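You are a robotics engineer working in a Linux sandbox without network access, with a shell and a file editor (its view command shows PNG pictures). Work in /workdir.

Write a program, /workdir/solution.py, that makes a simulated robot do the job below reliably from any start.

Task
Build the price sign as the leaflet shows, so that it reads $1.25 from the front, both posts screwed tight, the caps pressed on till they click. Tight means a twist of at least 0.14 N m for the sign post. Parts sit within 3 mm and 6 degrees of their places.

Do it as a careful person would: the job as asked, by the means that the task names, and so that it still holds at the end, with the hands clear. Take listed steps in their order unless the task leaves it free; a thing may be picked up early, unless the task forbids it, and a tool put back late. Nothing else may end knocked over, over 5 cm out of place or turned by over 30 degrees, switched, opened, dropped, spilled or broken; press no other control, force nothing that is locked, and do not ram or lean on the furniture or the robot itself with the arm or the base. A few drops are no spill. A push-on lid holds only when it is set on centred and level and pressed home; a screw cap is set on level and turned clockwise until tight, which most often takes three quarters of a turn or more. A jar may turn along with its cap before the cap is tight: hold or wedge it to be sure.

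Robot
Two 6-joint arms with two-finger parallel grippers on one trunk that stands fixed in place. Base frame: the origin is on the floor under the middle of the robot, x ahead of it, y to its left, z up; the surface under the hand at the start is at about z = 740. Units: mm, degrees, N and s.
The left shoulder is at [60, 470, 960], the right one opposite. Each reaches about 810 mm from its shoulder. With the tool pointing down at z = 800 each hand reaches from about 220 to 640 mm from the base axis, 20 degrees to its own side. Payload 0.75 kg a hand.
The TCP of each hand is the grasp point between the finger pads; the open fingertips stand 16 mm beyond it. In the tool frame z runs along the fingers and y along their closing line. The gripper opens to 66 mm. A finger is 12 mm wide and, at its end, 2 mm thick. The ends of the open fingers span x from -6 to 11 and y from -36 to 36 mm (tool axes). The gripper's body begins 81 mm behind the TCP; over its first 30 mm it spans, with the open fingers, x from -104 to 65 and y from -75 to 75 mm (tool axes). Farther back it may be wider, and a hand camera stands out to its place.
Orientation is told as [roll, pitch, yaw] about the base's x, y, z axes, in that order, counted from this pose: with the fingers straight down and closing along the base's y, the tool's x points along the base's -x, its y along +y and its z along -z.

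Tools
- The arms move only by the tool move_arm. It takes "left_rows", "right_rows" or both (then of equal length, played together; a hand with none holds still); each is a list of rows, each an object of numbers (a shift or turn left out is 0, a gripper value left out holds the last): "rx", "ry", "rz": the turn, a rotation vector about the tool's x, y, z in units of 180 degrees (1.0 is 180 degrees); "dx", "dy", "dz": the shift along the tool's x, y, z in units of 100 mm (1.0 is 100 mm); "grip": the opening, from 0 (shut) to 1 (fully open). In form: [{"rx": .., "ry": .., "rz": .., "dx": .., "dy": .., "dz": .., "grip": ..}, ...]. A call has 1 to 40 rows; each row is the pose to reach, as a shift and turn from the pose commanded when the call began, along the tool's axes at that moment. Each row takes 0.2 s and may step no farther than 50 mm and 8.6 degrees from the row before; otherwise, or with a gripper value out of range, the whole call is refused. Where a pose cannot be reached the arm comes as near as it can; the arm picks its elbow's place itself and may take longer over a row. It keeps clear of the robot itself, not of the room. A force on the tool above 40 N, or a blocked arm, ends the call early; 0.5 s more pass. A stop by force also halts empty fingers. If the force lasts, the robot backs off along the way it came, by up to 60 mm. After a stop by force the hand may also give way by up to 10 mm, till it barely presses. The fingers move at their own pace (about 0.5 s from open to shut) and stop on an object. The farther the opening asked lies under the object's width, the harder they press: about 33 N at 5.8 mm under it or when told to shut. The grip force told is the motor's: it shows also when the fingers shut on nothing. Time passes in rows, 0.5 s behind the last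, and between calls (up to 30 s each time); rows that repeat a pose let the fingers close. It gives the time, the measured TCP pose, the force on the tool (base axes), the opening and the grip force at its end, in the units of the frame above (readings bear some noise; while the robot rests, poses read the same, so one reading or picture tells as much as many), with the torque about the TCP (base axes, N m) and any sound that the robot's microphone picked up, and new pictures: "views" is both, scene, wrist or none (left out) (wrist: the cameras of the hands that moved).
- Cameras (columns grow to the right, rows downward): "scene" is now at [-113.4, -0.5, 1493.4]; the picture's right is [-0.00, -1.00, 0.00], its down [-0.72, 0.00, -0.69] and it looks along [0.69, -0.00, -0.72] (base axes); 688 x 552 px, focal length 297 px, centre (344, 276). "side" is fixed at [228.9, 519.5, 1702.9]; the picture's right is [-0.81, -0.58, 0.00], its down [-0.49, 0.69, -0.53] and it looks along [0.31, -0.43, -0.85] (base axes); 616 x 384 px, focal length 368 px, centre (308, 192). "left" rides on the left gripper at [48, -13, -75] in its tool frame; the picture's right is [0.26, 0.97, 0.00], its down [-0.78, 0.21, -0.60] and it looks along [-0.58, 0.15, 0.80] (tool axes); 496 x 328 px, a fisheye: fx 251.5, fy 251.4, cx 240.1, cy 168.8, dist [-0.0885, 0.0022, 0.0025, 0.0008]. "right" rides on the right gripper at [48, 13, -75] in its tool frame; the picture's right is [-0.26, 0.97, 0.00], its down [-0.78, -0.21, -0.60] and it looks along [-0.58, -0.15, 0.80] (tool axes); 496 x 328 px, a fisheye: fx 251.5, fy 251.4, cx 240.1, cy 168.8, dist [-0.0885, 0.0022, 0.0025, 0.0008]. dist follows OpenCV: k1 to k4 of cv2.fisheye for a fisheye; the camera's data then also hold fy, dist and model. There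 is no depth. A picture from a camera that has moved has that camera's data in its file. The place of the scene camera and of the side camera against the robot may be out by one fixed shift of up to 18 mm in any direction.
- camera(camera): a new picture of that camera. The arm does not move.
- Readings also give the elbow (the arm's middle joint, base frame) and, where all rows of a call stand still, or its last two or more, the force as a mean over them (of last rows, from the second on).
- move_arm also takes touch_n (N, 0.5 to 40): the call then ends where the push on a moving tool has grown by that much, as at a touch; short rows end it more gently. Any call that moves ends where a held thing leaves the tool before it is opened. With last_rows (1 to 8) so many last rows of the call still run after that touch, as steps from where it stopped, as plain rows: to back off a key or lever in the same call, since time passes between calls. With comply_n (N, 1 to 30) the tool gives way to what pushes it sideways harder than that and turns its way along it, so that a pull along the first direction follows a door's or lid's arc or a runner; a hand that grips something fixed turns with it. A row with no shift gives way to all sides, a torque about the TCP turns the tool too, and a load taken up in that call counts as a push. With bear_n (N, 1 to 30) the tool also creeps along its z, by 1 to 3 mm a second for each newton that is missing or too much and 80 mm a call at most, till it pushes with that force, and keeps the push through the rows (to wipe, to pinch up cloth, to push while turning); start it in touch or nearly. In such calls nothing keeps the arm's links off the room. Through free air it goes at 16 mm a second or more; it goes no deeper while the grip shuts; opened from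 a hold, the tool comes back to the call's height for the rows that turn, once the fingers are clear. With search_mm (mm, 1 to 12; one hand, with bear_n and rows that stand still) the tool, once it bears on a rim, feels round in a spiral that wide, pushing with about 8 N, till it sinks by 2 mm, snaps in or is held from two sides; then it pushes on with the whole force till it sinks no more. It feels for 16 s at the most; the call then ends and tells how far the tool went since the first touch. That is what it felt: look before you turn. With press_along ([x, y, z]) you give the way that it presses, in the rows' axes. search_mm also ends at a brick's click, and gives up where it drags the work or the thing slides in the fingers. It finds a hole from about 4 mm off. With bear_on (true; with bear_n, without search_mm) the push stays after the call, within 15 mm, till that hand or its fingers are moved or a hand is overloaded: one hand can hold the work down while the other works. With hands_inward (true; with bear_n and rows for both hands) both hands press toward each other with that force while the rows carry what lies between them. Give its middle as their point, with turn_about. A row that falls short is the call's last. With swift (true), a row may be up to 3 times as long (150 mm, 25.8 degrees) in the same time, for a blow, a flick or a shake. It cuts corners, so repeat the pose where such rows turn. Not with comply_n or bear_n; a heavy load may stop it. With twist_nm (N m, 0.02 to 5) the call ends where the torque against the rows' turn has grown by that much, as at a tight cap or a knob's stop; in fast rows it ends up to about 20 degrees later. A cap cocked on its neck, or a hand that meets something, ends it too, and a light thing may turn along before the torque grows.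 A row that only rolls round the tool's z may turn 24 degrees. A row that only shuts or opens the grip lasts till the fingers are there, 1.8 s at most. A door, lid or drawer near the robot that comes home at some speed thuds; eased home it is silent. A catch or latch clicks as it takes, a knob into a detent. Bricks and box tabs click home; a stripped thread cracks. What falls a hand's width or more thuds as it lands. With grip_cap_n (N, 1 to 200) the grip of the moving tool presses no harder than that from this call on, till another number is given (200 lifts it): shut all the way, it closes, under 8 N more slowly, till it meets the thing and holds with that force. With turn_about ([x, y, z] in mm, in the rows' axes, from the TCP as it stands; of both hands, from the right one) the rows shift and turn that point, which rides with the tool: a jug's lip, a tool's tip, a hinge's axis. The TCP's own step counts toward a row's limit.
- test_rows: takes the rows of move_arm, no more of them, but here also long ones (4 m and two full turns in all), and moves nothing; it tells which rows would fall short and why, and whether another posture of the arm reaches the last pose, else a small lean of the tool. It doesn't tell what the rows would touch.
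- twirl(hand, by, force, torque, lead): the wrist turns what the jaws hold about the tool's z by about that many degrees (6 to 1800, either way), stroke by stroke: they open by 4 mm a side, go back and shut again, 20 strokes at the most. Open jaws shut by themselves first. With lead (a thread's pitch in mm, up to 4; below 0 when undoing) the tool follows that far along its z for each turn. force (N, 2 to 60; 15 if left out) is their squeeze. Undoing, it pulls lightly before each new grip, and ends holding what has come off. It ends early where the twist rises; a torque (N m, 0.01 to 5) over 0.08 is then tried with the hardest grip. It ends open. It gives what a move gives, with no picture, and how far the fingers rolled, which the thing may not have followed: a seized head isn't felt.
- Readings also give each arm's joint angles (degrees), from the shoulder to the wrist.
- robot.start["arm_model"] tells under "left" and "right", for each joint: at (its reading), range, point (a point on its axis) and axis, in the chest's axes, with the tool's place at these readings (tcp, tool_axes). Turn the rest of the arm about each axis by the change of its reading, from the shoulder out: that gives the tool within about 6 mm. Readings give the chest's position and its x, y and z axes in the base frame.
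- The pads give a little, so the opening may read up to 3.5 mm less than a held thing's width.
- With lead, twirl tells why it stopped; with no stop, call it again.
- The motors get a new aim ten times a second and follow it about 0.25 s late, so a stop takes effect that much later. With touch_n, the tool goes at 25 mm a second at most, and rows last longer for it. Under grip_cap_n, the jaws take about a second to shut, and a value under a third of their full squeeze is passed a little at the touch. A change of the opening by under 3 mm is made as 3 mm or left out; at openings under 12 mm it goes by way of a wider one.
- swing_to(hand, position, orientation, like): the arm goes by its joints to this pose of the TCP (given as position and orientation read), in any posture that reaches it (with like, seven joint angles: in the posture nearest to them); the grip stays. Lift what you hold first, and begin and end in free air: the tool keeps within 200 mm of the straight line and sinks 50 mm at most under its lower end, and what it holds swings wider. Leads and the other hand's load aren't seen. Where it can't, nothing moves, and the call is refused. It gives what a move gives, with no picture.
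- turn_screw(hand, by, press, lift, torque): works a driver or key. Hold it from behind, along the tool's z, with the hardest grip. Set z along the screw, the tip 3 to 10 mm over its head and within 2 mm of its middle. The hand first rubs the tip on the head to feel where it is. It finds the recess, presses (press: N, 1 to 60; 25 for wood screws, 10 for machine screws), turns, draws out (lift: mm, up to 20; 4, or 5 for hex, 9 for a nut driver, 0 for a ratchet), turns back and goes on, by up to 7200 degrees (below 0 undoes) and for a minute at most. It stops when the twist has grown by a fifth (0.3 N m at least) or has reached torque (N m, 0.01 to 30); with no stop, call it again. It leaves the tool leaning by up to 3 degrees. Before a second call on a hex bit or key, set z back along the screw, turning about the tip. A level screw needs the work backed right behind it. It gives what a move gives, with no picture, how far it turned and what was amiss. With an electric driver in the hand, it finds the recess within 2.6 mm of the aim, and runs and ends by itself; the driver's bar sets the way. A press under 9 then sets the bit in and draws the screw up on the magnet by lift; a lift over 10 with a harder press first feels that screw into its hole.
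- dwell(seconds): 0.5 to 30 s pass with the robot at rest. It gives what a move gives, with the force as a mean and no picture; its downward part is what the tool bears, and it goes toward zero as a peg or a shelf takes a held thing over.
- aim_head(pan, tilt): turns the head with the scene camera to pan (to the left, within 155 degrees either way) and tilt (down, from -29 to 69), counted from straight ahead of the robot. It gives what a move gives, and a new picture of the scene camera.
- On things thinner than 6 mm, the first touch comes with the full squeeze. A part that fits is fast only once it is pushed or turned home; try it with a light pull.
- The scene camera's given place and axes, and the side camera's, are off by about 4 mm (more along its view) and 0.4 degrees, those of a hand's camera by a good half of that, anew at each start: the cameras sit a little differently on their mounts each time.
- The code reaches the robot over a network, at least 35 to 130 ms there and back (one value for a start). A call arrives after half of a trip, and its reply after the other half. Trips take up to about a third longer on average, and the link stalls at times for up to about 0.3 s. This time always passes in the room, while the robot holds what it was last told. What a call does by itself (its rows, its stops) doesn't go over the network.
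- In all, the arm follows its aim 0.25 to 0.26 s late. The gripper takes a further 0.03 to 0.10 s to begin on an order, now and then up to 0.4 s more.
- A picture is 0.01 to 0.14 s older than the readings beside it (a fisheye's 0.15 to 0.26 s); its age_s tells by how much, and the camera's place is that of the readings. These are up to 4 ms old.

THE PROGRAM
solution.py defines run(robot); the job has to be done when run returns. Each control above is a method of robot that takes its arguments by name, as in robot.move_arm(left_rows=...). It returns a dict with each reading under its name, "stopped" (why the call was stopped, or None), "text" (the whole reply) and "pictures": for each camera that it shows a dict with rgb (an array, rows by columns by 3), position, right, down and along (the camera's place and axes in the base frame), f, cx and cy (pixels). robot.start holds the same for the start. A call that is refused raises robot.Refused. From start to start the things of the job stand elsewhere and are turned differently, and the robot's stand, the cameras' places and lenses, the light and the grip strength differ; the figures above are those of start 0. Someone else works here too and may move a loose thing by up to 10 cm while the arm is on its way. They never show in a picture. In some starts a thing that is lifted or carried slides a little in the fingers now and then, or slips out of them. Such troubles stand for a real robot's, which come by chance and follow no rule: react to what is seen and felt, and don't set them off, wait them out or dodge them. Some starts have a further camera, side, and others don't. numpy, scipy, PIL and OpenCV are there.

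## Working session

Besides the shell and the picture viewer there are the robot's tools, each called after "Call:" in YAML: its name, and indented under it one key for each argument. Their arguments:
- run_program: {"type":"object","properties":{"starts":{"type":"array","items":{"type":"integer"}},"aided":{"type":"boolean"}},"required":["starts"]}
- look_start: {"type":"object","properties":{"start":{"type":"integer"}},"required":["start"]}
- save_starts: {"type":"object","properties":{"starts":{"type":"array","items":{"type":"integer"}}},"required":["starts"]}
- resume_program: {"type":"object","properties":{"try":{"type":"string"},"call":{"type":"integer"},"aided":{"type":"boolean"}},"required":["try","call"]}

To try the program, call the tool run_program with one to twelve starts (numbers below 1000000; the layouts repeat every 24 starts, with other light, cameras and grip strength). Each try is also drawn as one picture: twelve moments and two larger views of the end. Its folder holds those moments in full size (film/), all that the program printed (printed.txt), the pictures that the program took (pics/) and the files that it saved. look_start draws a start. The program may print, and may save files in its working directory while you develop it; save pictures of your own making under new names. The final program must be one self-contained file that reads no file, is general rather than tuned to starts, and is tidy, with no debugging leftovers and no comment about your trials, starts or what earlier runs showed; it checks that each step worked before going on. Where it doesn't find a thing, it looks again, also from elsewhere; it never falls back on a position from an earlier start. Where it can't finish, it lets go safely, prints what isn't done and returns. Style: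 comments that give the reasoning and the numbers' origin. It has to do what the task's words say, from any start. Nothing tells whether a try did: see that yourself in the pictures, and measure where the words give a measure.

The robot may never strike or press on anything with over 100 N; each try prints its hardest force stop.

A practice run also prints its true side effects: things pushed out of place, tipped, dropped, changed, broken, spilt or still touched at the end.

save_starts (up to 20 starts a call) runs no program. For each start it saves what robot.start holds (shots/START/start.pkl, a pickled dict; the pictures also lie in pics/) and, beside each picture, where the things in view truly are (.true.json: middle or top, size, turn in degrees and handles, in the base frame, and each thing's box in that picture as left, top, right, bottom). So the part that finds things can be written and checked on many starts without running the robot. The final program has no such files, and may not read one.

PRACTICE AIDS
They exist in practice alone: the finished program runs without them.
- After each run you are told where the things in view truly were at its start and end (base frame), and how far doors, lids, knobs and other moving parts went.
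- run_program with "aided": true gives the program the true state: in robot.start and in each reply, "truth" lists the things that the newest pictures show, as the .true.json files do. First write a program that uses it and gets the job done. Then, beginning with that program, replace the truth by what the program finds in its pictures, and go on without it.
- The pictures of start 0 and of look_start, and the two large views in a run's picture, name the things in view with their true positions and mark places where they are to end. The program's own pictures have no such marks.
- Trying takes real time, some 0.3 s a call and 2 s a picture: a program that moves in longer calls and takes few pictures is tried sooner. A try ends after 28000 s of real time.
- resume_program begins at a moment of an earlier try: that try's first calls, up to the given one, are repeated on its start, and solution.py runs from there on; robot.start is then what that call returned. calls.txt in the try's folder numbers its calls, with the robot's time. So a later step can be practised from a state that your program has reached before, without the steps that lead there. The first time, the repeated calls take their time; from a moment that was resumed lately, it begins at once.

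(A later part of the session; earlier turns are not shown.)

```bash
cd /workdir && cat src/i_finding.py; cat src/rec.py; cat mk.py
```

```text
# ---------------------------------------------------------------------------
# Finding things: colours say where a thing may be, its edges whether it is there.
# ---------------------------------------------------------------------------

# The table between the robot's deck, the leaflets, the neighbouring kit and the wall.
TABLE_GRID = np.array(list(itertools.product(np.arange(205, 745, 4.0), np.arange(-480, 700, 4.0), [TABLE])))


def likeness(view, camera):
    """For each stuff a picture that tells from 0 to 1 how much a pixel looks like it.
    Colours count against the table's, which takes out the light's strength and cast."""
    pixels = view.project(carry(inverse(camera.pose), TABLE_GRID[::23]))
    u, v = np.round(pixels[view.sees(pixels)]).astype(int).T
    smooth = cv2.GaussianBlur(view.rgb, (0, 0), 0.8) + 8
    table = smooth[v, u][smooth[v, u, 0] > 1.1 * smooth[v, u, 2]]  # wood is the only large thing redder than blue
    r, g, b = np.log(smooth / (np.median(table, 0) if len(table) else 128)).transpose(2, 0, 1)
    blue, red, yellow = ramp(b - r, 0.65, 0.95), ramp(r - g, 0.25, 0.55), ramp(g - b, 0.3, 0.6)
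    grey = np.maximum(ramp(b - r, 0.1, 0.25) * ramp(-r, 0.1, 0.3), ramp(-g, 0.55, 0.85))
    return {BLUE: blue, RED: red, YELLOW: yellow, WHITE: ramp(b, 0.2, 0.4) * (1 - blue), DARK: grey * (1 - blue) * (1 - red)}


def covered(view, camera, small, large):
    """The pixels on which these solids are seen, with a margin."""
    mask, back = np.zeros((view.height, view.width), np.uint8), inverse(camera.pose)
    for shape, place in small:
        points = carry(back @ place, shape.skin)
        points = points[unit(points)[:, 2] > 0.3]
        if len(points):
            cv2.fillConvexPoly(mask, cv2.convexHull(np.round(view.project(points)).astype(np.int32)), 1)
    rows, columns = np.mgrid[0:view.height:4, 0:view.width:4]
    far = view.rays(np.c_[columns.ravel(), rows.ravel()] + 1.5) * 2000
    for shape, place in large:
        there = inverse(back @ place)
        hidden = shape.hides(there[:3, 3], carry(there, far), 0).reshape(rows.shape)
        mask |= np.kron(hidden, np.ones((4, 4), np.uint8))[:view.height, :view.width]
    return (cv2.dilate(mask, np.ones((5, 5), np.uint8)) > 0) | ~view.usable


UNSEEN = 0.3  # what a hidden point counts, between the 0 of a wrong look and the 1 of the right one


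def peaks(scores, places, most):
    """The best few (score, place) that lie apart."""
    found = []
    while len(found) < most and scores.max(initial=0) > 0.42:
        found.append((scores.max(), places[scores.argmax()]))
        scores = np.where(length(places - found[-1][1]) < 25, 0, scores)
    return found


def colour_sightings(view, camera, like, hidden, points, rests, grid, most):
    """The few (score, pose) at which a thing's points fall best on its colour. rests are the ways in which
    it may lie at the origin, grid the places to try."""
    back = inverse(camera.pose)
    image = cv2.GaussianBlur(np.where(hidden, UNSEEN, like).astype(np.float32), (0, 0), 0.8)
    wide = cv2.dilate(image, np.ones((7, 7), np.uint8))

    def values(image, P):
        P = carry(back, P)
        return np.where(P[..., 2] > 20, view.sample(image, view.project(P)), UNSEEN).mean(1)

    found, kept = [], []
    for rest in rests:
        turned = carry(rest, points)
        places = grid[np.concatenate([values(wide, part[:, None] + turned[:6]) > 0.5 for part in np.array_split(grid, 4)])]
        if len(places):
            places = places[::len(places) // 8000 + 1]
            found += [(score, shifted(rest, at)) for score, at in peaks(values(image, places[:, None] + turned), places, most)]
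    for score, place in sorted(found, key=lambda item: -item[0]):
        if len(kept) < most and all(length(carry(place, points) - carry(other, points)).mean() > 12 for _, other in kept):
            kept.append((score, place))
    return kept


def post_sightings(view, camera, hidden, grid, most):
    """Chrome has no colour of its own: the few (score, pose) at which a post's sides fall best on edges."""
    level = np.log(cv2.GaussianBlur(view.rgb, (0, 0), 0.7) + 12)
    du, dv = (cv2.Sobel(level, cv2.CV_32F, *order, scale=1 / 8) for order in ((1, 0), (0, 1)))
    # For each of twelve directions, where an edge runs that way rather than across it.
    edges = np.array([cv2.dilate(ramp(length(c * du + s * dv) - 1.5 * length(c * dv - s * du), 0.005, 0.04), np.ones((2, 2)))
                      for c, s in zip(np.cos(np.arange(12) * np.pi / 12), np.sin(np.arange(12) * np.pi / 12))])
    edges[:, hidden] = UNSEEN
    back = inverse(camera.pose)
    grid = grid[view.sees(view.project(carry(back, grid + 20 * UP))) & (carry(back, grid)[:, 2] > 20)]
    side, scores = unit(np.cross(UP, grid - camera.pose[:3, 3])), np.zeros(len(grid))
    rows = SHAPES["post"].rounds[::4, 2:4]
    for radius, z in rows:
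        ends = [view.project(carry(back, grid + s * radius * side + z * UP)) for s in (-1, 1)]
        direction = np.round(np.arctan2(*(ends[1] - ends[0]).T[::-1]) * 12 / np.pi).astype(int) % 12
        for u, v in (np.ceil(end).astype(int).T for end in ends):
            scores += edges[direction, v.clip(0, view.height - 1), u.clip(0, view.width - 1)] / (2 * len(rows))
    return [(score, pose(at)) for score, at in peaks(scores, grid, most)]


def scattered(points):
    return np.random.default_rng(0).permutation(points)[:90]


def turns(angles, rest=pose()):
    return [pose(R=rot_z(angle)) @ rest for angle in angles]


# For each kind: its stuff, points that show this stuff, and how it may stand on the table.
# The rack and the stand, which face the robot, are known by the plain rims of the tiles and of the red card in them.
LOOKS = {
    "rack": (YELLOW, scattered([np.add(at, (0.84 * x, -3, z)) for kind, at in CONTENTS["rack"]
                                for x in (SHAPES[kind].low[0], SHAPES[kind].high[0]) for z in range(18, 72, 9)]),
             turns(range(-130, -49, 4))),
    "stand": (RED, scattered([(x, 20, z) for x in range(-88, 89, 11)
                              for z in (21 if abs(x) > 70 else 74 - 14 * (x / 95) ** 2, 81 - 14 * (x / 95) ** 2)]),
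              turns(range(-130, -49, 8))),
    "base": (BLUE, scattered(SHAPES["base"].skin * 0.96), turns(range(0, 180, 4))),
    "tile rail": (DARK, scattered(SHAPES["tile rail"].skin * (1, 0.8, 0.9)), turns(range(0, 180, 3))),
    "grooved rail": (DARK, scattered(SHAPES["grooved rail"].skin * (1, 0.8, 0.9)), turns(range(0, 180, 3))),
    "cap": (RED, scattered(SHAPES["cap"].skin * 0.8), turns([0])),
    "post": (CHROME, None, None),
}
# The stuffs for which each kind could be taken.
MISTAKEN = {"base": (DARK,), "rack": (DARK,), "stand": (DARK,), "tile rail": (DARK, CHROME),
            "grooved rail": (DARK, CHROME), "tile": (YELLOW, DARK, CHROME), "point tile": (YELLOW, DARK, CHROME),
            "cap": (RED,), "header card": (RED, WHITE, DARK), "foot card": (WHITE, DARK), "post": ()}
# Slots that tell the base's front from its back, and the tile rail from the grooved one: points in the
# slots, and the steps from there to points that are plain on either.
MARKS = {"base": ([(x, FOOT_SLOT_Y, BASE_TOP - 1) for x in range(-14, 15, 4)], [(0, -2 * FOOT_SLOT_Y, 0)]),
         "tile rail": ([(x, 0, 19) for x in (-86, -80, -74, -4, 4, 74, 80, 86)], [(0, -7.5, 1), (0, 7.5, 1)])}


def in_sight(view, camera, points, hiders):
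    """The pixels of points in the room, and which of them the picture shows."""
    P = carry(inverse(camera.pose), points)
    pixels = view.project(P)
    seen = (P[:, 2] > 5) & view.sees(pixels)
    for shape, place in hiders:
        back = inverse(place)
        seen[seen] = ~shape.hides(carry(back, camera.pose[:3, 3]), carry(back, points[seen]), 0.5)
    return pixels, seen


def slot_contrast(view, camera, kind, place, hiders):
    """How much darker, as a logarithm, a base's or rail's marks are than plain; None if they are hidden."""
    points, steps = MARKS["base" if kind == "base" else "tile rail"]
    points = np.add(points, (0, 0, 2 * (kind == "grooved rail")))
    levels, seen = [], True
    for step in [(0, 0, 0)] + steps:
        pixels, shown = in_sight(view, camera, carry(place, points + step), hiders)
        levels.append(np.log(view.sample(view.rgb, pixels[None])[0].mean(1) + 8))
        seen = seen & shown
    return float(np.mean((np.mean(levels[1:], 0) - levels[0])[seen])) if np.sum(seen) >= 4 else None


# The middle lines of the price's characters, in mm on a tile's face.
STROKES = {"$": [(7, 11), (4, 16), (-3, 16), (-7, 11), (-5, 5), (5, -5), (7, -11), (3, -16), (-4, -16), (-7, -11)],
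           "1": [(-4, 12), (3, 17), (3, -18)],
           "2": [(-7, 10), (-4, 17), (3, 17), (7, 11), (5, 3), (-6, -13), (-7, -17), (8, -17)],
           "5": [(7, 17), (-6, 17), (-6, 1), (0, 5), (6, 1), (7, -10), (3, -17), (-3, -17), (-7, -10)]}


def read_tile(view, camera, tile, hiders):
    """How well a tile's face matches each character; nothing if the face is hidden."""
    x, z = np.meshgrid(np.arange(-16, 17.0), np.arange(69, 13, -1.0))
    points = carry(tile.pose, np.c_[x.ravel(), np.full(x.size, -TILE_THICK / 2), z.ravel()])
    pixels, seen = in_sight(view, camera, points, hiders)
    if seen.mean() < 0.95:
        return {}
    level = np.log(view.sample(view.rgb, pixels.reshape(*x.shape, 2))[..., 0] + 8)
    ink, scores = (np.percentile(level, 85, axis=1, keepdims=True) - level).astype(np.float32), {}
    for sign, stroke in STROKES.items():
        glyph = cv2.polylines(np.zeros((48, 26), np.float32), [np.array(stroke) * (1, -1) + (13, 24)], False, 1, 3)
        scores[sign] = cv2.matchTemplate(ink, cv2.GaussianBlur(glyph, (0, 0), 1.3), cv2.TM_CCOEFF_NORMED).max()
    return scores


STATION_HEIGHT = 995.0  # the fingers then pass 90 mm above the tallest loose thing
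SWEEP = [np.array([x, y, TABLE]) for x in (540.0, 360.0) for y in (300.0, 100.0, -100.0, -300.0, 500.0)]


class Finding(Room):
    def __init__(self, robot):
        super().__init__(robot)
        self.head, self.views = None, []

    def expect(self, kind):
        """A thing of the kit that is yet to be found."""
        body = self.add(kind, pose(), np.zeros(6))
        body.lost = True
        for part, at in CONTENTS.get(kind, ()):
            self.add(part, pose(at), sigmas((2, 1, 0.6) if kind == "stand" else (0.5, 0.4, 0.3), (1.5, 0.4, 0.5)), body)
        return body

    def overview(self):
        view = View(self.robot.camera(camera="scene")["pictures"]["scene"])
        if self.head is None:
            self.head = self.belief.add(Body("camera", view.given), sigmas(9.0, 0.4))
        return view, self.head

    def lay(self, body, place, shift, angle):
        """The body lies on the table at place, give or take so many mm and degrees."""
        self.belief.put(body, None, place, np.zeros(6))
        self.belief.loosen(body, on_table(body, shift, angle))

    def sightings(self, body, view, camera):
        stuff, points, rests = LOOKS[body.kind]
        known = [other for other in self.bodies if not other.missing]
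        small = [(other.shape, other.pose) for other in known if stuff in MISTAKEN[other.kind]]
        small += [solid for arm in self.arms.values() if arm is not camera.parent for solid in arm.solids()]
        hidden = covered(view, camera, small, FIXTURES + [(NEIGHBOUR_KIT, rack.pose) for rack in known if rack.kind == "rack"])
        if stuff == CHROME:
            grid = TABLE_GRID
            for other in known:
                at, shape = carry(inverse(other.pose), grid), other.shape
                grid = grid[np.any((at < shape.low - 9) | (at > shape.high + 9), 1)]
            return post_sightings(view, camera, hidden, grid, 8)
        view.likeness = view.likeness or likeness(view, camera)
        return colour_sightings(view, camera, view.likeness[stuff], hidden, points, rests, TABLE_GRID, 5)

    def search(self, body, view, camera):
        """Looks for a lost body all over one picture."""
        hiders, shape = self.hiders(camera, body, True), FILLED.get(body.kind)
        old, finds = (body.parent, body.place), []
        for score, place in self.sightings(body, view, camera):
            self.lay(body, place, *((15.0, 6.0) if body.kind == "stand" else (5.0, 3.0)))
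            match = self.belief.match(view, camera, body, hiders, shape=shape)
            # A far cap is too small for its edges to tell; chrome, which has only edges, must show them well.
            share = match.share if match else score * (body.kind == "cap")
            if share > (0.76 if body.kind == "post" else 0.5) and share + score > 1.1:
                place = self.made_out(body, place @ nudge(match.moved) if match else place, view, camera, hiders)
                finds += [] if place is None else [(share + score, place)]
        if not finds:
            self.belief.put(body, *old, sigmas(3.0, 3.0))
            body.lost = True
            return False
        place = max(finds, key=lambda find: find[0])[1]
        body.place, body.checked = place, False
        self.lay(body, standing(*place[:2, 3], yaw_of(place)), 10.0 + length(place[:3, 3] - camera.pose[:3, 3]) / 200, 2.5)
        match = self.belief.match(view, camera, body, hiders, shape=shape)
        if match and match.share > 0.5:
            self.belief.accept(match, camera, body)
        return True

    def made_out(self, body, place, view, camera, hiders):
        """The pose of a find, a base's turned to have its slot in front; None if the find stands in another thing
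        or is the other rail."""
        others = [(other.shape, other.pose) for other in self.bodies if not other.missing and not other.rides_on(body)]
        if clearance([(body.shape, place)], others, 1) < -4:
            return None
        if body.kind != "base" and not body.kind.endswith("rail"):
            return place
        contrast = slot_contrast(view, camera, body.kind, place, hiders)
        if contrast is None:
            return None
        if body.kind == "base":
            return place @ pose(R=rot_z(180 * (contrast < 0))) if abs(contrast) > 0.15 else None
        # The tile rail's slots are darker by 0.7 and more; the grooved rail is plain there to within 0.1.
        return place if (contrast > 0.35) == (body.kind == "tile rail") else None

    def review(self, views):
        """Fits all that the pictures (view, camera) show, and notes which loose things are no longer where they were.
        Gives for each body in view the best share of its outline that was found."""
        shares, plain = {}, set()
        for view, camera in views:
            for body, match in self.study(view, camera).items():
                shares[body] = max(match.share, shares.get(body, 0.0))
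                plain |= {body} if len(match.outline.pixels) > (18 if body.kind == "cap" else 45) else set()
        for body in plain:
            body.checked |= shares[body] > (0.68 if body.kind == "post" else 0.55)
            if body.parent is None and shares[body] < (0.25 if body.checked else 0.42):
< truncated lines 267-275 >
..._all(self, views):
        for kind in LOOKS:
            for body in self.all(kind):
                # The red card would pass for a cap.
                if body.lost and not (kind == "cap" and self.all("stand")[0].lost):
                    any(self.search(body, *view) for view in views)

    def peer(self, point, tried, yaws=range(-120, 121, 30)):
        """Looks down on a point between a hand's fingers, from a place that is not among those tried for it."""
        options = []
        for arm, yaw, ahead in itertools.product(self.arms.values(), yaws, (140, 70, 200)):
            at = point[:2] - ahead * rot_z(yaw)[:2, 0]
            for height in (STATION_HEIGHT, STATION_HEIGHT + 60):
                q = arm.aim(pose((*at, height), tool_axes(yaw)), 1)
                new = min([length(at - old) for aim, old in tried if length(aim - point) < 60] + [160])
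                if reserve(q) > 5 and new > 60:
                    cost = (np.abs(q - arm.q).max() / 90 + abs(ahead - 140) / 100 + (height - STATION_HEIGHT) / 50
                            + 3 * bool(arm.held) - new / 60)
                    options.append((cost, at, arm, q))
        for _, at, arm, q in sorted(options, key=lambda option: option[0]):
            if self.room(arm, q, self.obstacles(arm, other_arm=False), 25) >= 25:
                tried.append((point, at))
                self.travel(arm, q, None if arm.held else FULL_OPENING)
                return self.look(arm)
        self.views = []
        return {}

    def find(self, patience):
        """Looks from ever more places until all loose things are found and have been seen from close by."""
        tried, swept, misses, overviewed = [], [], collections.Counter(), False
        for _ in range(patience):
            self.search_all(self.views)
            doubtful = [body for body in self.bodies if body.parent is None and (body.lost or not body.checked)]
            if not doubtful:
                return
            # Posts first, since the arms keep clear only of those that they know.
            body = min(doubtful, key=lambda body: (body.lost, body.kind != "post"))
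            if not body.lost:
                share = self.peer(body.pose[:3, 3], tried).get(body, 0.0)
                misses[body] += 1
                if not body.checked and misses[body] % 3 == 0:
                    body.checked, body.lost = share > 0.5, share <= 0.5
            elif not overviewed:
                for arm in self.arms.values():
                    self.withdraw(arm)
                self.views, overviewed = [self.overview()], True
            else:
                # Where it was seen last, then ever farther from there.
                last = body.pose[:3, 3] * (1, 1, 0) + TABLE * UP
                points = SWEEP + [last] * int(last[0] > 0)
                swept.append(min(points, key=lambda point: length(point - last) * (last[0] > 0)
                                 + 250 * sum(length(point - old) < 1 for old in swept)))
                self.peer(swept[-1], tried)

    def read_tiles(self, rack):
        """The tile for each character of the price."""
        tiles, tried, read = self.all("tile"), [], {}
        for x in (0, -50, 50, 0, -50, 50):
            facing = int(yaw_of(rack.pose)) + 90
            shares = self.peer(carry(rack.pose, (x, 30, 0)), tried, (facing, facing - 20, facing + 20))
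            for (view, camera), tile in itertools.product(self.views, tiles):
                scores = read_tile(view, camera, tile, self.hiders(camera, tile)) if shares.get(tile, 0) > 0.6 else {}
                sign = max(scores, key=scores.get, default=None)
                # The right character matches by about 0.9, the most similar wrong one by 0.75.
                if sign and scores[sign] > read.get(sign, (0.82, None))[0]:
                    read[sign] = scores[sign], tile
            if len({tile for _, tile in read.values()}) == len(STROKES):
                return {".": self.all("point tile")[0], **{sign: tile for sign, (_, tile) in read.items()}}
        raise Stuck("the tiles cannot be read")


# ---- development only ----
import pickle, zlib, time, traceback, os, base64, sys, io
np.set_printoptions(precision=2, suppress=True, linewidth=220)
LOG = open('log.txt', 'w')
def log(*a):
    print(*a, file=LOG); LOG.flush()
class TimeUp(Exception): pass
class Recorder:
    def __init__(s, robot, n=0, limit=1e9):
        s._r = robot; s.start = robot.start; s.Refused = robot.Refused; s.n = n; s.clock = 0; s.truth = {}; s.limit = limit
        s.file = open('log.pk', 'wb'); s.keep('start', {}, robot.start)
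    def keep(s, name, kw, r):
        r = dict(r)
        if r.get('pictures'): r['pictures'] = {k: dict(p, rgb=cv2.imencode('.png', np.asarray(p['rgb']), [cv2.IMWRITE_PNG_COMPRESSION, 1])[1]) for k, p in r['pictures'].items()}
        pickle.dump((name, kw, r, s.n), s.file); s.file.flush()
    def note(s, tag, data): pickle.dump(('note', tag, data, s.n), s.file)
    def __getattr__(s, name):
        f = getattr(s._r, name)
        def g(**kw):
            if s.clock > s.limit: raise TimeUp()
            s.n += 1
            try: r = f(**kw)
            except s.Refused as e: log(f'  #{s.n} REFUSED {name}', str(e)[:300]); s.n -= REFUSED_NOT_COUNTED; raise
            s.keep(name, kw, r); s.clock = r.get('clock', s.clock)
            if name == 'camera':
                for t in r.get('truth') or []: s.truth[t['name'], round(t['centre'][0] / 8), round(t['centre'][1] / 8)] = (s.n, t)
            opts = {k: v for k, v in kw.items() if not k.endswith('_rows') and k not in ('like', 'position', 'orientation', 'seconds', 'camera')}
            known = ('clock', 'left_', 'right_', 'chest', 'head pan', 'truth', 'left joints allow', 'right joints allow', 'taken', 'stops so far')
            extra = ' / '.join(l for l in r['text'].split('\n') if not l.startswith(known))[:500]
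            if r.get('stopped') or extra or (opts and name not in ('swing_to', 'aim_head')):
                h = kw.get('hand', 'left' if 'left_rows' in kw else 'right')
                log(f'  #{s.n} t={s.clock} {name} {h} {opts} -> p{r.get(h + "_position")} F{r.get(h + "_contact_force")} T{r.get(h + "_torque")} w{r.get(h + "_grip_width")} |', extra)
            return r
        return g
REFUSED_NOT_COUNTED = 0
def dev_draw(view, outlines, scale=2, gamma=0.7):
    im = (255 * (view.rgb[..., ::-1] / 255) ** gamma).astype(np.uint8)
    im = cv2.resize(im, None, fx=scale, fy=scale, interpolation=cv2.INTER_CUBIC)
    for o, good in outlines:
        if not len(o.pixels): continue
        ok = (o.weights * (np.abs(o.offsets) < 1.0)).max(1) > 0.15
        for p, g in zip(o.pixels, ok):
            cv2.circle(im, tuple(np.round(((p + .5) * scale - .5) * 16).astype(int)), 11, ((0, 255, 0) if g else (255, 0, 255)) if good else (255, 255, 0), -1, cv2.LINE_AA, 4)
    return im[::-1, ::-1] if view.dist is not None else im
def dev_state(job):
    return dict(arms={h: (a.q.copy(), a.opening, a.pose.copy(), a.camera.pose.copy()) for h, a in job.arms.items()},
                bodies=[(b.kind, b.pose.copy(), b.lost, getattr(b.parent, 'hand', None) or (job.bodies.index(b.parent) if b.parent else None)) for b in job.bodies])
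SHORT = {'tile rail': 'Trail', 'grooved rail': 'Grail', 'point tile': 'pt', 'header card': 'head', 'foot card': 'foot'}
def dev_pickle(job):
    ids = {id(v): ('g', k) for k, v in globals().items() if isinstance(v, type) and v.__module__ == Body.__module__}
    ids.update({id(v): ('s', k) for k, v in SHAPES.items()}); ids[id(job.robot)] = ('r', 0); ids[id(job.views)] = ('v', 0)
    class P(pickle.Pickler):
        def persistent_id(self, o): return ids.get(id(o))
    reply = job.reply; job.reply = {k: v for k, v in reply.items() if k != 'pictures'}
    f = io.BytesIO(); P(f).dump(job); job.reply = reply
    return f.getvalue()
def dev_dump(job, tag):
    os.makedirs('ck', exist_ok=True); r = job.robot
    open(f'ck/{r.n:04d}_{"".join(c if c.isalnum() else "_" for c in tag)}.pkl', 'wb').write(dev_pickle(job))
def dev_load(robot, blob):
    class U(pickle.Unpickler):
        def persistent_load(self, k): return globals()[k[1]] if k[0] == 'g' else SHAPES[k[1]] if k[0] == 's' else robot if k[0] == 'r' else []
    return U(io.BytesIO(blob)).load()
def trace(cls, name, before=None, after=None):
    f = getattr(cls, name)
    def say(mark, self, g, *a, **k):
        try: log(f' {mark}{name} #{self.robot.n} t={self.robot.clock}', g(self, *a, **k))
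        except Exception as e: log('trace failed', name, repr(e))
    def g(self, *a, **k):
        if before: say('>', self, before, *a, **k)
        out = f(self, *a, **k)
        if after: say('<', self, after, out, *a, **k)
        return out
    setattr(cls, name, g)
def truth_of(R, part, far=30):
    c = carry(part.pose, (part.shape.low + part.shape.high) / 2); key = part.kind.split()[-1]
    ts = [(n, t) for n, t in R.robot.truth.values() if length(np.array(t['centre']) - c) < far and t['name'].endswith(key)]
    if not ts: return f'est {c.round(1)}'
    n, t = max(ts, key=lambda x: (x[0], -length(np.array(x[1]['centre']) - c)))
    return f"est {c.round(1)} true@{n} {t['centre']} yaw {t['yaw']} tilt {t['tilt']}"
def f2(v): return '[' + ' '.join('%.2f' % x for x in np.ravel(v)) + ']'
def dev_patch():
    study0, picture0, enter0 = Room.study, Room.picture, Fitting.enter
    def study(self, view, camera):
        t = time.process_time(); r = self.robot; name = getattr(camera.parent, 'hand', 'scene'); n = getattr(view, 'n', r.n)
        if KEEP_BELIEFS: r.note('before', (n, name, zlib.compress(dev_pickle(self), 1)))
        out = study0(self, view, camera)
        log(f'    look #{n} {name[0]}:', ', '.join(f'{SHORT.get(b.kind, b.kind)}{"*" * isinstance(b.parent, Arm)} {m.share:.2f}/{len(m.outline.pixels)} d{length(m.moved[:3]):.1f}' for b, m in out.items()))
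        os.makedirs('dbg', exist_ok=True); cv2.imwrite(f'dbg/{n:04d}_{name}.jpg', dev_draw(view, [(m.outline, m.share >= SEEN) for m in out.values()]))
        r.note('look', (n, name, dev_state(self)))
        return out
    def picture(self, arm):
        v = picture0(self, arm); v.n = self.robot.n; return v
    def enter(self, arm, seat, rim, depth, *a):
        SEAT[:] = [seat]; log(f' >enter #{self.robot.n} t={self.robot.clock}', arm.hand, arm.held.kind, rim, depth)
        try: return enter0(self, arm, seat, rim, depth, *a)
        finally: SEAT.clear()
    Room.study, Room.picture, Fitting.enter = study, picture, enter
    def wrap_it(f, name):
        def g(self, a, *x, **k):
            out = f(self, a, *x, **k)
            if SEAT and a.held: log(f'     {name} #{self.robot.n}', f2(SEAT[0].miss(a.held)), 'sd', f2(np.sqrt(np.diag(self.belief.doubt(a.held, SEAT[0].parent)))[:3]) if name != 'slide' else '', 'F', self.reply[a.hand + '_contact_force'], 'w', a.opening)
            return out
        return g
    for name, cls in (('slide', Rig), ('check_hold', Handling)): setattr(cls, name, wrap_it(getattr(cls, name), name))
    trace(Siting, 'pull', lambda R, b, st, sp: (int(sp[0, 0]), st[0], st[-1], len(st)), lambda R, o, b, st, sp: (o, state_of(b.pose)))
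    trace(Finding, 'search', None, lambda R, o, b, v, c: (b.kind, o, truth_of(R, b) if o else ''))
    trace(Finding, 'peer', lambda R, p, *a: p)
    trace(Finding, 'read_tiles', None, lambda R, o, r: {k: (t.place[0, 3].round(), t.place[1, 3].round()) for k, t in o.items()})
    trace(Handling, 'take', lambda R, a, p, g: (a.hand, p.kind, g.point, g.yaw, g.pitch, truth_of(R, p)), lambda R, o, a, p, g: (a.opening, f2(gap(pose(), p.place @ g.place))))
    trace(Handling, 'set_down', lambda R, a, g, p: (a.hand, a.held.kind, state_of(p)))
    trace(Handling, 'clasp', None, lambda R, o, a, g, w: (w, a.opening, R.reply[a.hand + '_grasp_force']))
    trace(Building, 'roll', None, lambda R, o, a, to, **k: (round(to), a.q[5].round(1), o, a.pose[:3, 3], a.opening))
    trace(Building, 'foot_grip', None, lambda R, o, p: (o[0].hand, o[1].yaw, o[1].pitch, truth_of(R, p), dict((k.kind, round(v)) for k, v in R.turned.items() if k is p)))
    trace(Fitting, 'watch', None, lambda R, o, w, t, p: (R.other(w).pose[:3, 3] - p, R.other(w).pose[:3, 2]))
    trace(Fitting, 'is_home', None, lambda R, o, p, s: (p.kind, o, f2(s.miss(p)), truth_of(R, p)))
    trace(Fitting, 'press', lambda R, a, f: (a.hand, f, a.pose[:3, 3], R.reply[a.hand + '_contact_force']), lambda R, o, a, f: (o, a.pose[:3, 3]))
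    trace(Fitting, 'press_on', lambda R, p, x, f: (p.kind, x, f))
    trace(Rig, 'relax', lambda R, a: (a.hand, a.q, 'F', R.reply[a.hand + '_contact_force'], 'T', R.reply[a.hand + '_torque'], 'w', a.opening))
    trace(Rig, 'anchor', lambda R, a: (a.hand, a.q), lambda R, o, a: a.q)
    trace(Job, 'get_clear', lambda R: [(b.kind, b.pose[:3, 3].round()) for b in R.bodies if b.lost])
SEAT, KEEP_BELIEFS, RESUME = [], True, None
def dev_main(limit=1400, tries=3, skip=(), last=None):
    def run(robot):
        global TRIES, print
        TRIES = tries; dev_patch(); r = Recorder(robot, RESUME[0] if RESUME else 0, limit); report = []; say = print
        def print(*a, file=None):
            if file: return say(*a, file=file)
            e = sys.exc_info()[1]; where = ' '.join(f.name for f in traceback.extract_tb(e.__traceback__)[1:] if f.name != 'g') if e else ''
            log(f'!! #{r.n} t={r.clock}', *a, '@', where); report.append(' '.join(map(str, a))[:90])
        try:
            R = dev_load(r, RESUME[1]) if RESUME else Job(r)
            for i, (name, step) in enumerate(R.steps()):
                if i < getattr(R, 'dev_step', 0) or any(s in name for s in skip): continue
                R.dev_step = i; dev_dump(R, name); log(f'== {name} #{r.n} t={r.clock} cpu={time.process_time():.0f}')
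                if not R.attempt(name, step):
                    report.append('FAILED ' + name); log('FAILED', name)
                    if i < 4 or any(a.held for a in R.arms.values()): break
                if last and last in name: break
            log(f'== finish #{r.n} t={r.clock}'); R.finish()
            for b in R.bodies: log('   end', b.kind, f2(gap(R.base.pose, b.pose)), truth_of(R, b))
        except Exception as e: log(traceback.format_exc()); report.append('EXC ' + repr(e)[:100])
        say(f't={r.clock}', '; '.join(report))
    return run
# mk.py 'dev_main args' [checkpoint.pkl]: development solution.py ;  mk.py final
import sys, base64, zlib
from dev import source
s = source()
if sys.argv[1] != 'final':
    s += open('/workdir/src/rec.py').read()
    if len(sys.argv) > 2:
        s += "RESUME = (%d, zlib.decompress(base64.b64decode(%r)))\n" % (int(sys.argv[2].split('/')[-1][:4]), base64.b64encode(zlib.compress(open(sys.argv[2], 'rb').read())))
    s += open(sys.argv[1]).read() if sys.argv[1].endswith('.py') else 'run = dev_main(%s)\n' % sys.argv[1]
open('/workdir/solution.py', 'w').write(s); compile(s, 'solution.py', 'exec'); print(len(s))
```

```bash
cd /workdir && cat lg.py; cat dev.py | head -120; ls; ls runs/016_start34 | head -20
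```

```text
# lg.py run start from [to] [-l looks] [-m moves] [-xREGEX drop] [-kREGEX keep]
import sys,re,glob
a=[x for x in sys.argv[1:] if x[0]!='-']; o=[x for x in sys.argv[1:] if x[0]=='-']
on=False
for l in open(f'runs/{int(a[0]):03d}_start{a[1]}/log.txt'):
    l=l.rstrip()
    if l.startswith('=='):
        if on and (len(a)<4 or a[3] in l): break
        on=on or a[2] in l
    if not on: continue
    l=re.sub(r'stops so far: \d+( / )?','',l); l=re.sub(r'np\.float64|array|\'','',l); l=re.sub(r' +',' ',l).replace('; the commanded pose is now the measured one','').replace('( ','(').replace('[ ','[').replace(' ,',',')
    if re.match(r' #\d+ .* (\{\}|\{hand: \w+\}) .*\|\s*$',l) and '-m' not in o: continue
    if 'look #' in l and '-l' not in o: continue
    if re.match(r' [<>](relax|anchor)',l) and '-r' not in o: continue
    if any(x[1]=='x' and re.search(x[2:],l) for x in o): continue
    if any(x[1]=='k' for x in o) and not any(x[1]=='k' and re.search(x[2:],l) for x in o): continue
    print(l[:230])
import pickle, zlib, glob, sys, json, time
import numpy as np
np.set_printoptions(precision=2, suppress=True, linewidth=200)
def source(upto='zz'):
    return ''.join(open(f).read() for f in sorted(glob.glob('/workdir/src/[a-z]_*.py')) if f.split('/')[-1] < upto)
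def loadlog(d):
    return pickle.loads(zlib.decompress(open(d + '/log.pkz', 'rb').read()))
def draw(view, outlines, scale=2, gamma=0.7, crop=None):
    import cv2
    im = (255 * (view.rgb[..., ::-1] / 255) ** gamma).astype(np.uint8)
    im[~view.usable] = (im[~view.usable] * 0.6 + np.array([40, 0, 40])).astype(np.uint8)
    im = cv2.resize(im, None, fx=scale, fy=scale, interpolation=cv2.INTER_CUBIC)
    for o in outlines:
        ok = (o.weights * (np.abs(o.offsets) < 1.0)).max(1) > 0.15 if hasattr(o, 'weights') and len(o.pixels) else np.ones(len(o.pixels), bool)
        for p, g in zip(o.pixels, ok):
            cv2.circle(im, tuple(np.round(((p + .5) * scale - .5) * 16).astype(int)), 12, (0, 255, 0) if g else (255, 0, 255), -1, cv2.LINE_AA, 4)
    if crop is not None:
        x, y, w, h = crop; im = im[int(y * scale):int((y + h) * scale), int(x * scale):int((x + w) * scale)]
    return im
def sheet(ims, cols, out='/workdir/v/a.png'):
    import cv2
    H = max(i.shape[0] for i in ims); W = max(i.shape[1] for i in ims)
    ims = [cv2.copyMakeBorder(i, 0, H - i.shape[0], 0, W - i.shape[1], 0) for i in ims]
    while len(ims) % cols: ims.append(np.zeros_like(ims[0]))
    cv2.imwrite(out, np.vstack([np.hstack(ims[i:i + cols]) for i in range(0, len(ims), cols)]))
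def scatter(x, y, xl=None, yl=None, c=None, title='', W=260, H=300, line=False):
    import cv2
    x, y = np.asarray(x, float), np.asarray(y, float); xl = xl or (x.min(), x.max() + 1e-9); yl = yl or (y.min(), y.max() + 1e-9)
    im = np.full((H, W, 3), 255, np.uint8); P = lambda a, b: (int((a - xl[0]) / (xl[1] - xl[0]) * (W - 1)), int((yl[1] - b) / (yl[1] - yl[0]) * (H - 1)))
    def ticks(l): st = 10 ** np.floor(np.log10((l[1] - l[0]) / 2)); st *= 1 if (l[1] - l[0]) / st < 9 else 2 if (l[1] - l[0]) / st < 15 else 5; return np.arange(np.ceil(l[0] / st), l[1] / st) * st
    for t in ticks(xl): cv2.line(im, P(t, yl[0]), P(t, yl[1]), (225,) * 3 if abs(t) > 1e-9 else (150,) * 3); cv2.putText(im, '%g' % t, (P(t, 0)[0] + 1, H - 3), 0, .33, (0, 0, 0))
    for t in ticks(yl): cv2.line(im, P(xl[0], t), P(xl[1], t), (225,) * 3 if abs(t) > 1e-9 else (150,) * 3); cv2.putText(im, '%g' % t, (2, P(0, t)[1] - 1), 0, .33, (0, 0, 0))
    c = np.zeros(len(x)) if c is None else np.asarray(c, float); c = cv2.applyColorMap((255 * (c - c.min()) / (np.ptp(c) + 1e-9)).astype(np.uint8)[None], cv2.COLORMAP_JET)[0]
    for a, b, k in zip(x, y, c): cv2.circle(im, P(a, b), 2, tuple(int(v) for v in k), -1)
    if line: cv2.polylines(im, [np.array([P(a, b) for a, b in zip(x, y)])], False, (0, 0, 0))
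    cv2.putText(im, title, (30, 12), 0, .4, (0, 0, 0)); cv2.rectangle(im, (0, 0), (W - 1, H - 1), (0, 0, 0)); return im
def stream(d):
    """records (name, kw, reply, n) of a run's log.pk; pictures stay PNG until pic()"""
    with open(d + '/log.pk', 'rb') as f:
        while True:
            try: yield pickle.load(f)
            except (EOFError, pickle.UnpicklingError): return
def pic(p):
    import cv2
    return dict(p, rgb=cv2.imdecode(p['rgb'], 1))
bundle.pkl
bundle.py
bundle2.py
dev.py
ex1.py
ex2.py
ex3.py
ex4.py
ex5.py
ex6.py
ex7.py
ex8.py
exlib.py
faces.pkl
lay.py
lg.py
looks13.pkl
mk.py
mock.py
mockall.sh
mounts.pkl
mv13.pkl
mv16.pkl
pics
refine.py
runs
shots
solution.py
src
st.py
start0
t1.py
t10.py
t11.py
t12.py
t13.py
t14.py
t15.py
t16.py
t17.py
t18.py
t19.py
t2.py
t20.py
t21.py
t22.py
t23.py
t24.py
t25.py
t26.py
t27.py
t28.py
t29.py
t3.py
t30.py
t31.py
t32.py
t33.py
t34.py
t35.py
t36.py
t37.py
t38.py
t39.py
t4.py
t40.py
t5.py
t6.py
t7.py
t8.py
t9.py
tile.py
v
views.pkl
zoom.py
calls.txt
ck
dbg
film
film.png
log.pk
log.txt
pics
printed.txt
solution.py
```

```bash
cd /workdir && cat src/k_site.py; sed -n 262,280p src/i_finding.py
```

```text
# ---------------------------------------------------------------------------
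# Bringing the base to where both arms can work on it. It is too wide for the fingers,
# so it is slid over the table by its studs.
# ---------------------------------------------------------------------------

# The left arm must stand upright over both studs, and the right one must face the slots.
SITE = (370.0, 135.0, -28.0)
STUDS = np.array([(-STUD_X, STUD_Y), (STUD_X, STUD_Y)])
BASE_HALF = np.array([132.0, 47.5])
FRICTION_RADIUS = 110.0  # of the base on the table; it decides how the base swings behind a stud
SLIDING_FORCE = 9.0
REGRIP_COST, CLEARING_COST = 200.0, 700.0  # in mm of sliding


def on_base(states, points):
    """Where points of the base lie for each of its states (x, y, yaw)."""
    c, s = np.cos(np.radians(states[:, 2:3])), np.sin(np.radians(states[:, 2:3]))
    x, y = np.asarray(points, float).T
    return np.stack([states[:, 0:1] + c * x - s * y, states[:, 1:2] + s * x + c * y], -1)


def from_base(states, points):
    """For each state of the base, how far each point lies from it."""
    c, s = np.cos(np.radians(states[:, 2:3])), np.sin(np.radians(states[:, 2:3]))
    x, y = points[:, 0] - states[:, 0:1], points[:, 1] - states[:, 1:2]
    return np.hypot(np.maximum(np.abs(c * x + s * y) - BASE_HALF[0], 0),
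                    np.maximum(np.abs(c * y - s * x) - BASE_HALF[1], 0))


BASE_CORNERS = BASE_HALF * [(1, 1), (1, -1), (-1, -1), (-1, 1)]


def site_reserve(states):
    """By how many mm a state of the base is within what the later steps need."""
    left = 572 - length(on_base(states, STUDS) - SHOULDER["left"][:2]).max(1)
    wrists = on_base(states, [(x, STUD_Y - 141) for x in SLOT_X[::4]])  # the right one's, pitched by 45 degrees
    right = 578 - length(wrists - SHOULDER["right"][:2]).max(1)
    deck = on_base(states, BASE_CORNERS)[..., 0].min(1) - 200
    return np.min([left, right, deck, 2 * (20 - np.abs(wrap(states[:, 2] - SITE[2])))], 0)


def slides():
    """Short pulls at either stud: the stud, the pull's length, and, in the base's frame,
    the base's step (x, y, yaw) and the force that it takes (x, y)."""
    found = []
    for stud, reach, angle in itertools.product((0, 1), (24.0, 9.0), np.radians(COMPASS)):
        across = np.array([-STUDS[stud, 1], STUDS[stud, 0]])
        pull = reach * np.array([np.cos(angle), np.sin(angle)])
        # Dry friction: the base turns by the pull's moment over the friction radius squared.
        force = np.linalg.solve(np.eye(2) + np.outer(across, across) / FRICTION_RADIUS ** 2, pull)
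        yaw = np.degrees(across @ force / FRICTION_RADIUS ** 2)
        found.append((stud, reach, *(STUDS[stud] + pull - rot_z(yaw)[:2, :2] @ STUDS[stud]), yaw,
                      *(SLIDING_FORCE * force / np.hypot(length(force), across @ force / FRICTION_RADIUS))))
    return np.array(found)


SLIDES = slides()


def plan_slide(start, fixed, loose, barred):
    """A* over the base's states. loose lists (points, berth, is tall) of things that can be cleared away;
    no stud can be taken near the points in barred. Gives the states, the slides between them,
    and the indices of the things in the way."""
    steps, first = SLIDES, np.array([start])
    berths = [min(berth, from_base(first, points).min() - 2) for points, berth, _ in loose]
    wall = min(12, from_base(first, fixed).min() - 2)
    deck = min(205, on_base(first, BASE_CORNERS)[..., 0].min() - 2)
    site = on_base(np.array([SITE]), STUDS)
    nodes = np.zeros((1000000, 9))  # x, y, yaw, stud, things hit (bits), cost, parent, is a goal, last slide
    nodes[0], count = (*start, -1, 0, 0, -1, 0, 0), 1
    cheapest = np.full((100, 100, 72, 2), np.inf)  # for cells of 10 mm and 5 degrees
    waiting, guesses = np.array([0]), np.zeros(1)
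    while len(waiting) and count < len(nodes) - 300 * len(steps):
        order = np.argsort(guesses)
        now = min(300, np.sum(guesses <= guesses[order[0]] + 25))
        batch, waiting, guesses = waiting[order[:now]], waiting[order[now:]], guesses[order[now:]]
        if nodes[batch, 7].any():
            way = [nodes[batch[nodes[batch, 7] > 0][0]]]
            while way[0][6] >= 0:
                way.insert(0, nodes[int(way[0][6])])
            way = np.array(way)
            return way[:, :3], steps[way[1:, 8].astype(int)], [i for i in range(len(loose)) if int(way[-1, 4]) >> i & 1]
        old, step = np.repeat(nodes[batch], len(steps), 0), np.tile(steps, (len(batch), 1))
        new = np.c_[on_base(nodes[batch], steps[:, 2:4]).reshape(-1, 2), old[:, 2] + step[:, 4], step[:, 0], old[:, 4:6],
                    np.repeat(batch, len(steps)), 0 * old[:, 0], np.tile(np.arange(len(steps)), len(batch))]
        held = np.where(step[:, :1] == 0, *on_base(new, STUDS).swapaxes(0, 1))
        reach = np.min([length(held - SHOULDER[hand][:2]) for hand in HANDS], 0)
        # The fingers have to be set anew for another stud, and also where the force takes another line.
        change = 1 - np.abs(np.sum(unit(step[:, 5:]) * unit(steps[old[:, 8].astype(int), 5:]), 1))
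        new[:, 5] += (step[:, 1] * (1 + np.maximum(reach - 570, 0) / 60) + 2
                      + REGRIP_COST * np.where(old[:, 3] == step[:, 0], 0.6 * np.sqrt(np.abs(change)), 1))
        cells = np.ravel_multi_index(np.round(new[:, :4] / (10, 10, 5, 1)).astype(int).T, cheapest.shape, "wrap")
        corners = on_base(new, BASE_CORNERS)[..., 0]
        keep = ((new[:, 5] < cheapest.flat[cells] - 10) & (reach < 700) & (held[:, 0] > 245) & (corners.min(1) > deck)
                & (corners.max(1) < 740))
        for point in barred:
            keep &= (old[:, 3] == step[:, 0]) | (length(held - point) > 60)
        keep[keep] = from_base(new[keep], fixed).min(1) > wall
        new, held, cells = new[keep], held[keep], cells[keep]
        studs, goal, hit = on_base(new, STUDS), site_reserve(new) > 9, new[:, 4].astype(int)
        for i, (points, berth, tall) in enumerate(loose):
            near = from_base(new, points).min(1) < np.where(goal, berth + 6, berths[i])
            if tall:  # in the way of the hand as well
                near |= np.where(goal, length(studs - points.mean(0)).min(1), length(held - points.mean(0))) < 80
            new[:, 5] += CLEARING_COST * (near & (hit >> i & 1 == 0))
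            hit |= near.astype(int) << i
        new[:, 4], new[:, 7] = hit, goal
        order = np.argsort(new[:, 5])
        order = order[np.unique(cells[order], return_index=True)[1]]
        order = order[new[order, 5] < cheapest.flat[cells[order]] - 10]
        cheapest.flat[cells[order]] = new[order, 5]
        new, fresh = new[order], count + np.arange(len(order))
        nodes[fresh], count = new, count + len(order)
        # A degree of turn takes about 4 mm of pull.
        ahead = np.maximum(1.3 * (length(studs[order] - site).max(1) - 25), 4.5 * (np.abs(wrap(new[:, 2] - SITE[2])) - 15))
        waiting, guesses = np.r_[waiting, fresh], np.r_[guesses, new[:, 5] + np.maximum(ahead, 0)]
    raise Stuck("the base has no way to its working place")


def thinned(points, cell=14.0):
    return points[np.unique(np.round(points / cell), axis=0, return_index=True)[1]]


class Siting(Handling):
    def place_base(self, base):
        barred, swept = [], footprint(base)
        for _ in range(30):
            loose = [body for body in self.bodies if body.parent is None and body.kind in GRIPS]
            if any(body.lost for body in (base, *loose)):
                raise Stuck("something is no longer where it was")
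            things = [(thinned(footprint(body)), 24 if body.kind == "post" else 14, body.kind == "post") for body in loose]
            start = state_of(base.pose)
            if site_reserve(start[None])[0] > 0:
                return
            fixed = thinned(np.vstack([footprint(body) for body in self.all("rack", "stand")]), 25)
            studs = on_base(start[None], STUDS)[0]
            if barred and all(length(stud - barred).min() < 36 for stud in studs):
                # Neither stud can be got at, and only the posts are tall enough to be the reason.
                barred = []
                self.clear_away(min(self.all("post"), key=lambda post: length(studs - post.pose[:2, 3]).min()), swept)
                continue
            states, steps, hit = plan_slide(start, fixed, things, barred)
            swept = thinned(on_base(states, base.shape.skin[:, :2]).reshape(-1, 2))
            if hit:
                self.clear_away(min((loose[i] for i in hit), key=lambda body: body.kind != "post"), swept)
            elif not self.pull(base, states, steps):
                barred.append(studs[int(steps[0, 0])])
        raise Stuck("the base does not come to its working place")

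    def clear_away(self, part, swept):
        self.relocate(part, swept, (380, 400) if part.kind in ROUND else (300, -20))

    def stud_grip(self, base, places, steps):
        """The (number of steps, arm, grip) that gets the base farthest."""
        options = []
        for arm, yaw, pitch in itertools.product(self.arms.values(), range(0, 360, 15), (0, 20, 35, 48)):
            grip = Grip((*STUDS[int(steps[0, 0])], 25.5 + pitch / 40), yaw, pitch, 9 + pitch / 30, 7.6, 24, pitch / 20)
            # Pulled along the pads rather than across them, the stud creeps by up to 13 % of the way.
            along = np.abs(steps[:, 5:] @ rot_z(yaw)[:2, 0]) / SLIDING_FORCE
            creep = np.cumsum(steps[:, 1] * 0.13 * np.maximum(along - 0.35, 0.03) / 0.55)
            path = [joints(arm.hand, places[0] @ grip.place)]
            for place in places[1:1 + np.sum(creep < 4)]:
                q = joints(arm.hand, place @ grip.place)
                if min(reserve(q), reserve(path[0])) < 4 or np.abs(q - path[-1]).max() > 45:
                    break
                path.append(q)
            if len(path) > 1:
                options.append((len(path) - grip.cost / 3 - creep[len(path) - 2] / 3 - abs(path[0][5]) / 300, path, arm, grip))
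        best = (-99.0, 0, None, None)
        for score, path, arm, grip in sorted(options, key=lambda option: -option[0]):
            if score > best[0] and self.ease_of_taking(arm, base, base.pose, grip) is not None:
                obstacles = self.obstacles(arm, [base], other_arm=False)
                free = np.argmax([self.room(arm, q, obstacles, 12, 8) < 10 for q in path[1:]] + [True])
                if free and score + 1 + free - len(path) > best[0]:
                    best = (score + 1 + free - len(path), free, arm, grip)
        return best[1:]

    def pull(self, base, states, steps):
        """Slides the base through as many of the states as one grip on a stud allows."""
        other = (steps[:, 0] != steps[0, 0]) | (np.abs(states[1:, 2] - states[0, 2]) > 75)
        steps = steps[:np.argmax(np.r_[other, True])]
        places = [standing(*state) for state in states[:len(steps) + 1]]
        count, arm, grip = self.stud_grip(base, places, steps)
        if arm is None:
            return False
        self.make_room(arm, [joints(arm.hand, place @ grip.place) for place in places[:count + 1]])
        self.close_in(arm, base, grip)
        self.clasp(arm, grip, "stud")
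        seat, now = inverse(base.pose) @ arm.pose, base.pose @ inverse(places[0])
        effort, stopped = 1.0, None
        for i in list(range(count)) + [count - 1]:
            goal = now @ places[i + 1] @ seat
            q, force = arm.aim(goal), places[i][:3, :2] @ steps[i, 5:]
            stopped = q is None or self.follow(arm, [q], 70, push=effort * force, free=False)
            if stopped:
                break
            # The force is only known roughly: go by how far the hand is left behind.
            strain = give(arm.hand, q, force) / np.sqrt(SOFTNESS)
            effort = np.clip(effort + 0.7 * ((q - arm.q) / np.sqrt(SOFTNESS)) @ strain / (strain @ strain), 0.3, 1.8)
        self.relax(arm)
        self.grip(arm, grip.opening)
        self.lay(base, standing(*state_of(arm.pose @ inverse(seat))), 8.0, 6.0)
        self.back_off(arm, 70)
        self.grip(arm, FULL_OPENING)
        self.confirm(base, arm)
        return True


                shares[body] = max(match.share, shares.get(body, 0.0))
                plain |= {body} if len(match.outline.pixels) > (18 if body.kind == "cap" else 45) else set()
        for body in plain:
            body.checked |= shares[body] > (0.68 if body.kind == "post" else 0.55)
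            if body.parent is None and shares[body] < (0.25 if body.checked else 0.42):
                body.lost = True
        return shares

    def look(self, *arms):
        self.call("dwell", seconds=0.5)  # the pictures are a quarter of a second old
        self.views = [(self.picture(arm), arm.camera) for arm in arms]
        return self.review(self.views)

    def search_all(self, views):
        for kind in LOOKS:
            for body in self.all(kind):
                # The red card would pass for a cap.
                if body.lost and not (kind == "cap" and self.all("stand")[0].lost):
                    any(self.search(body, *view) for view in views)
```

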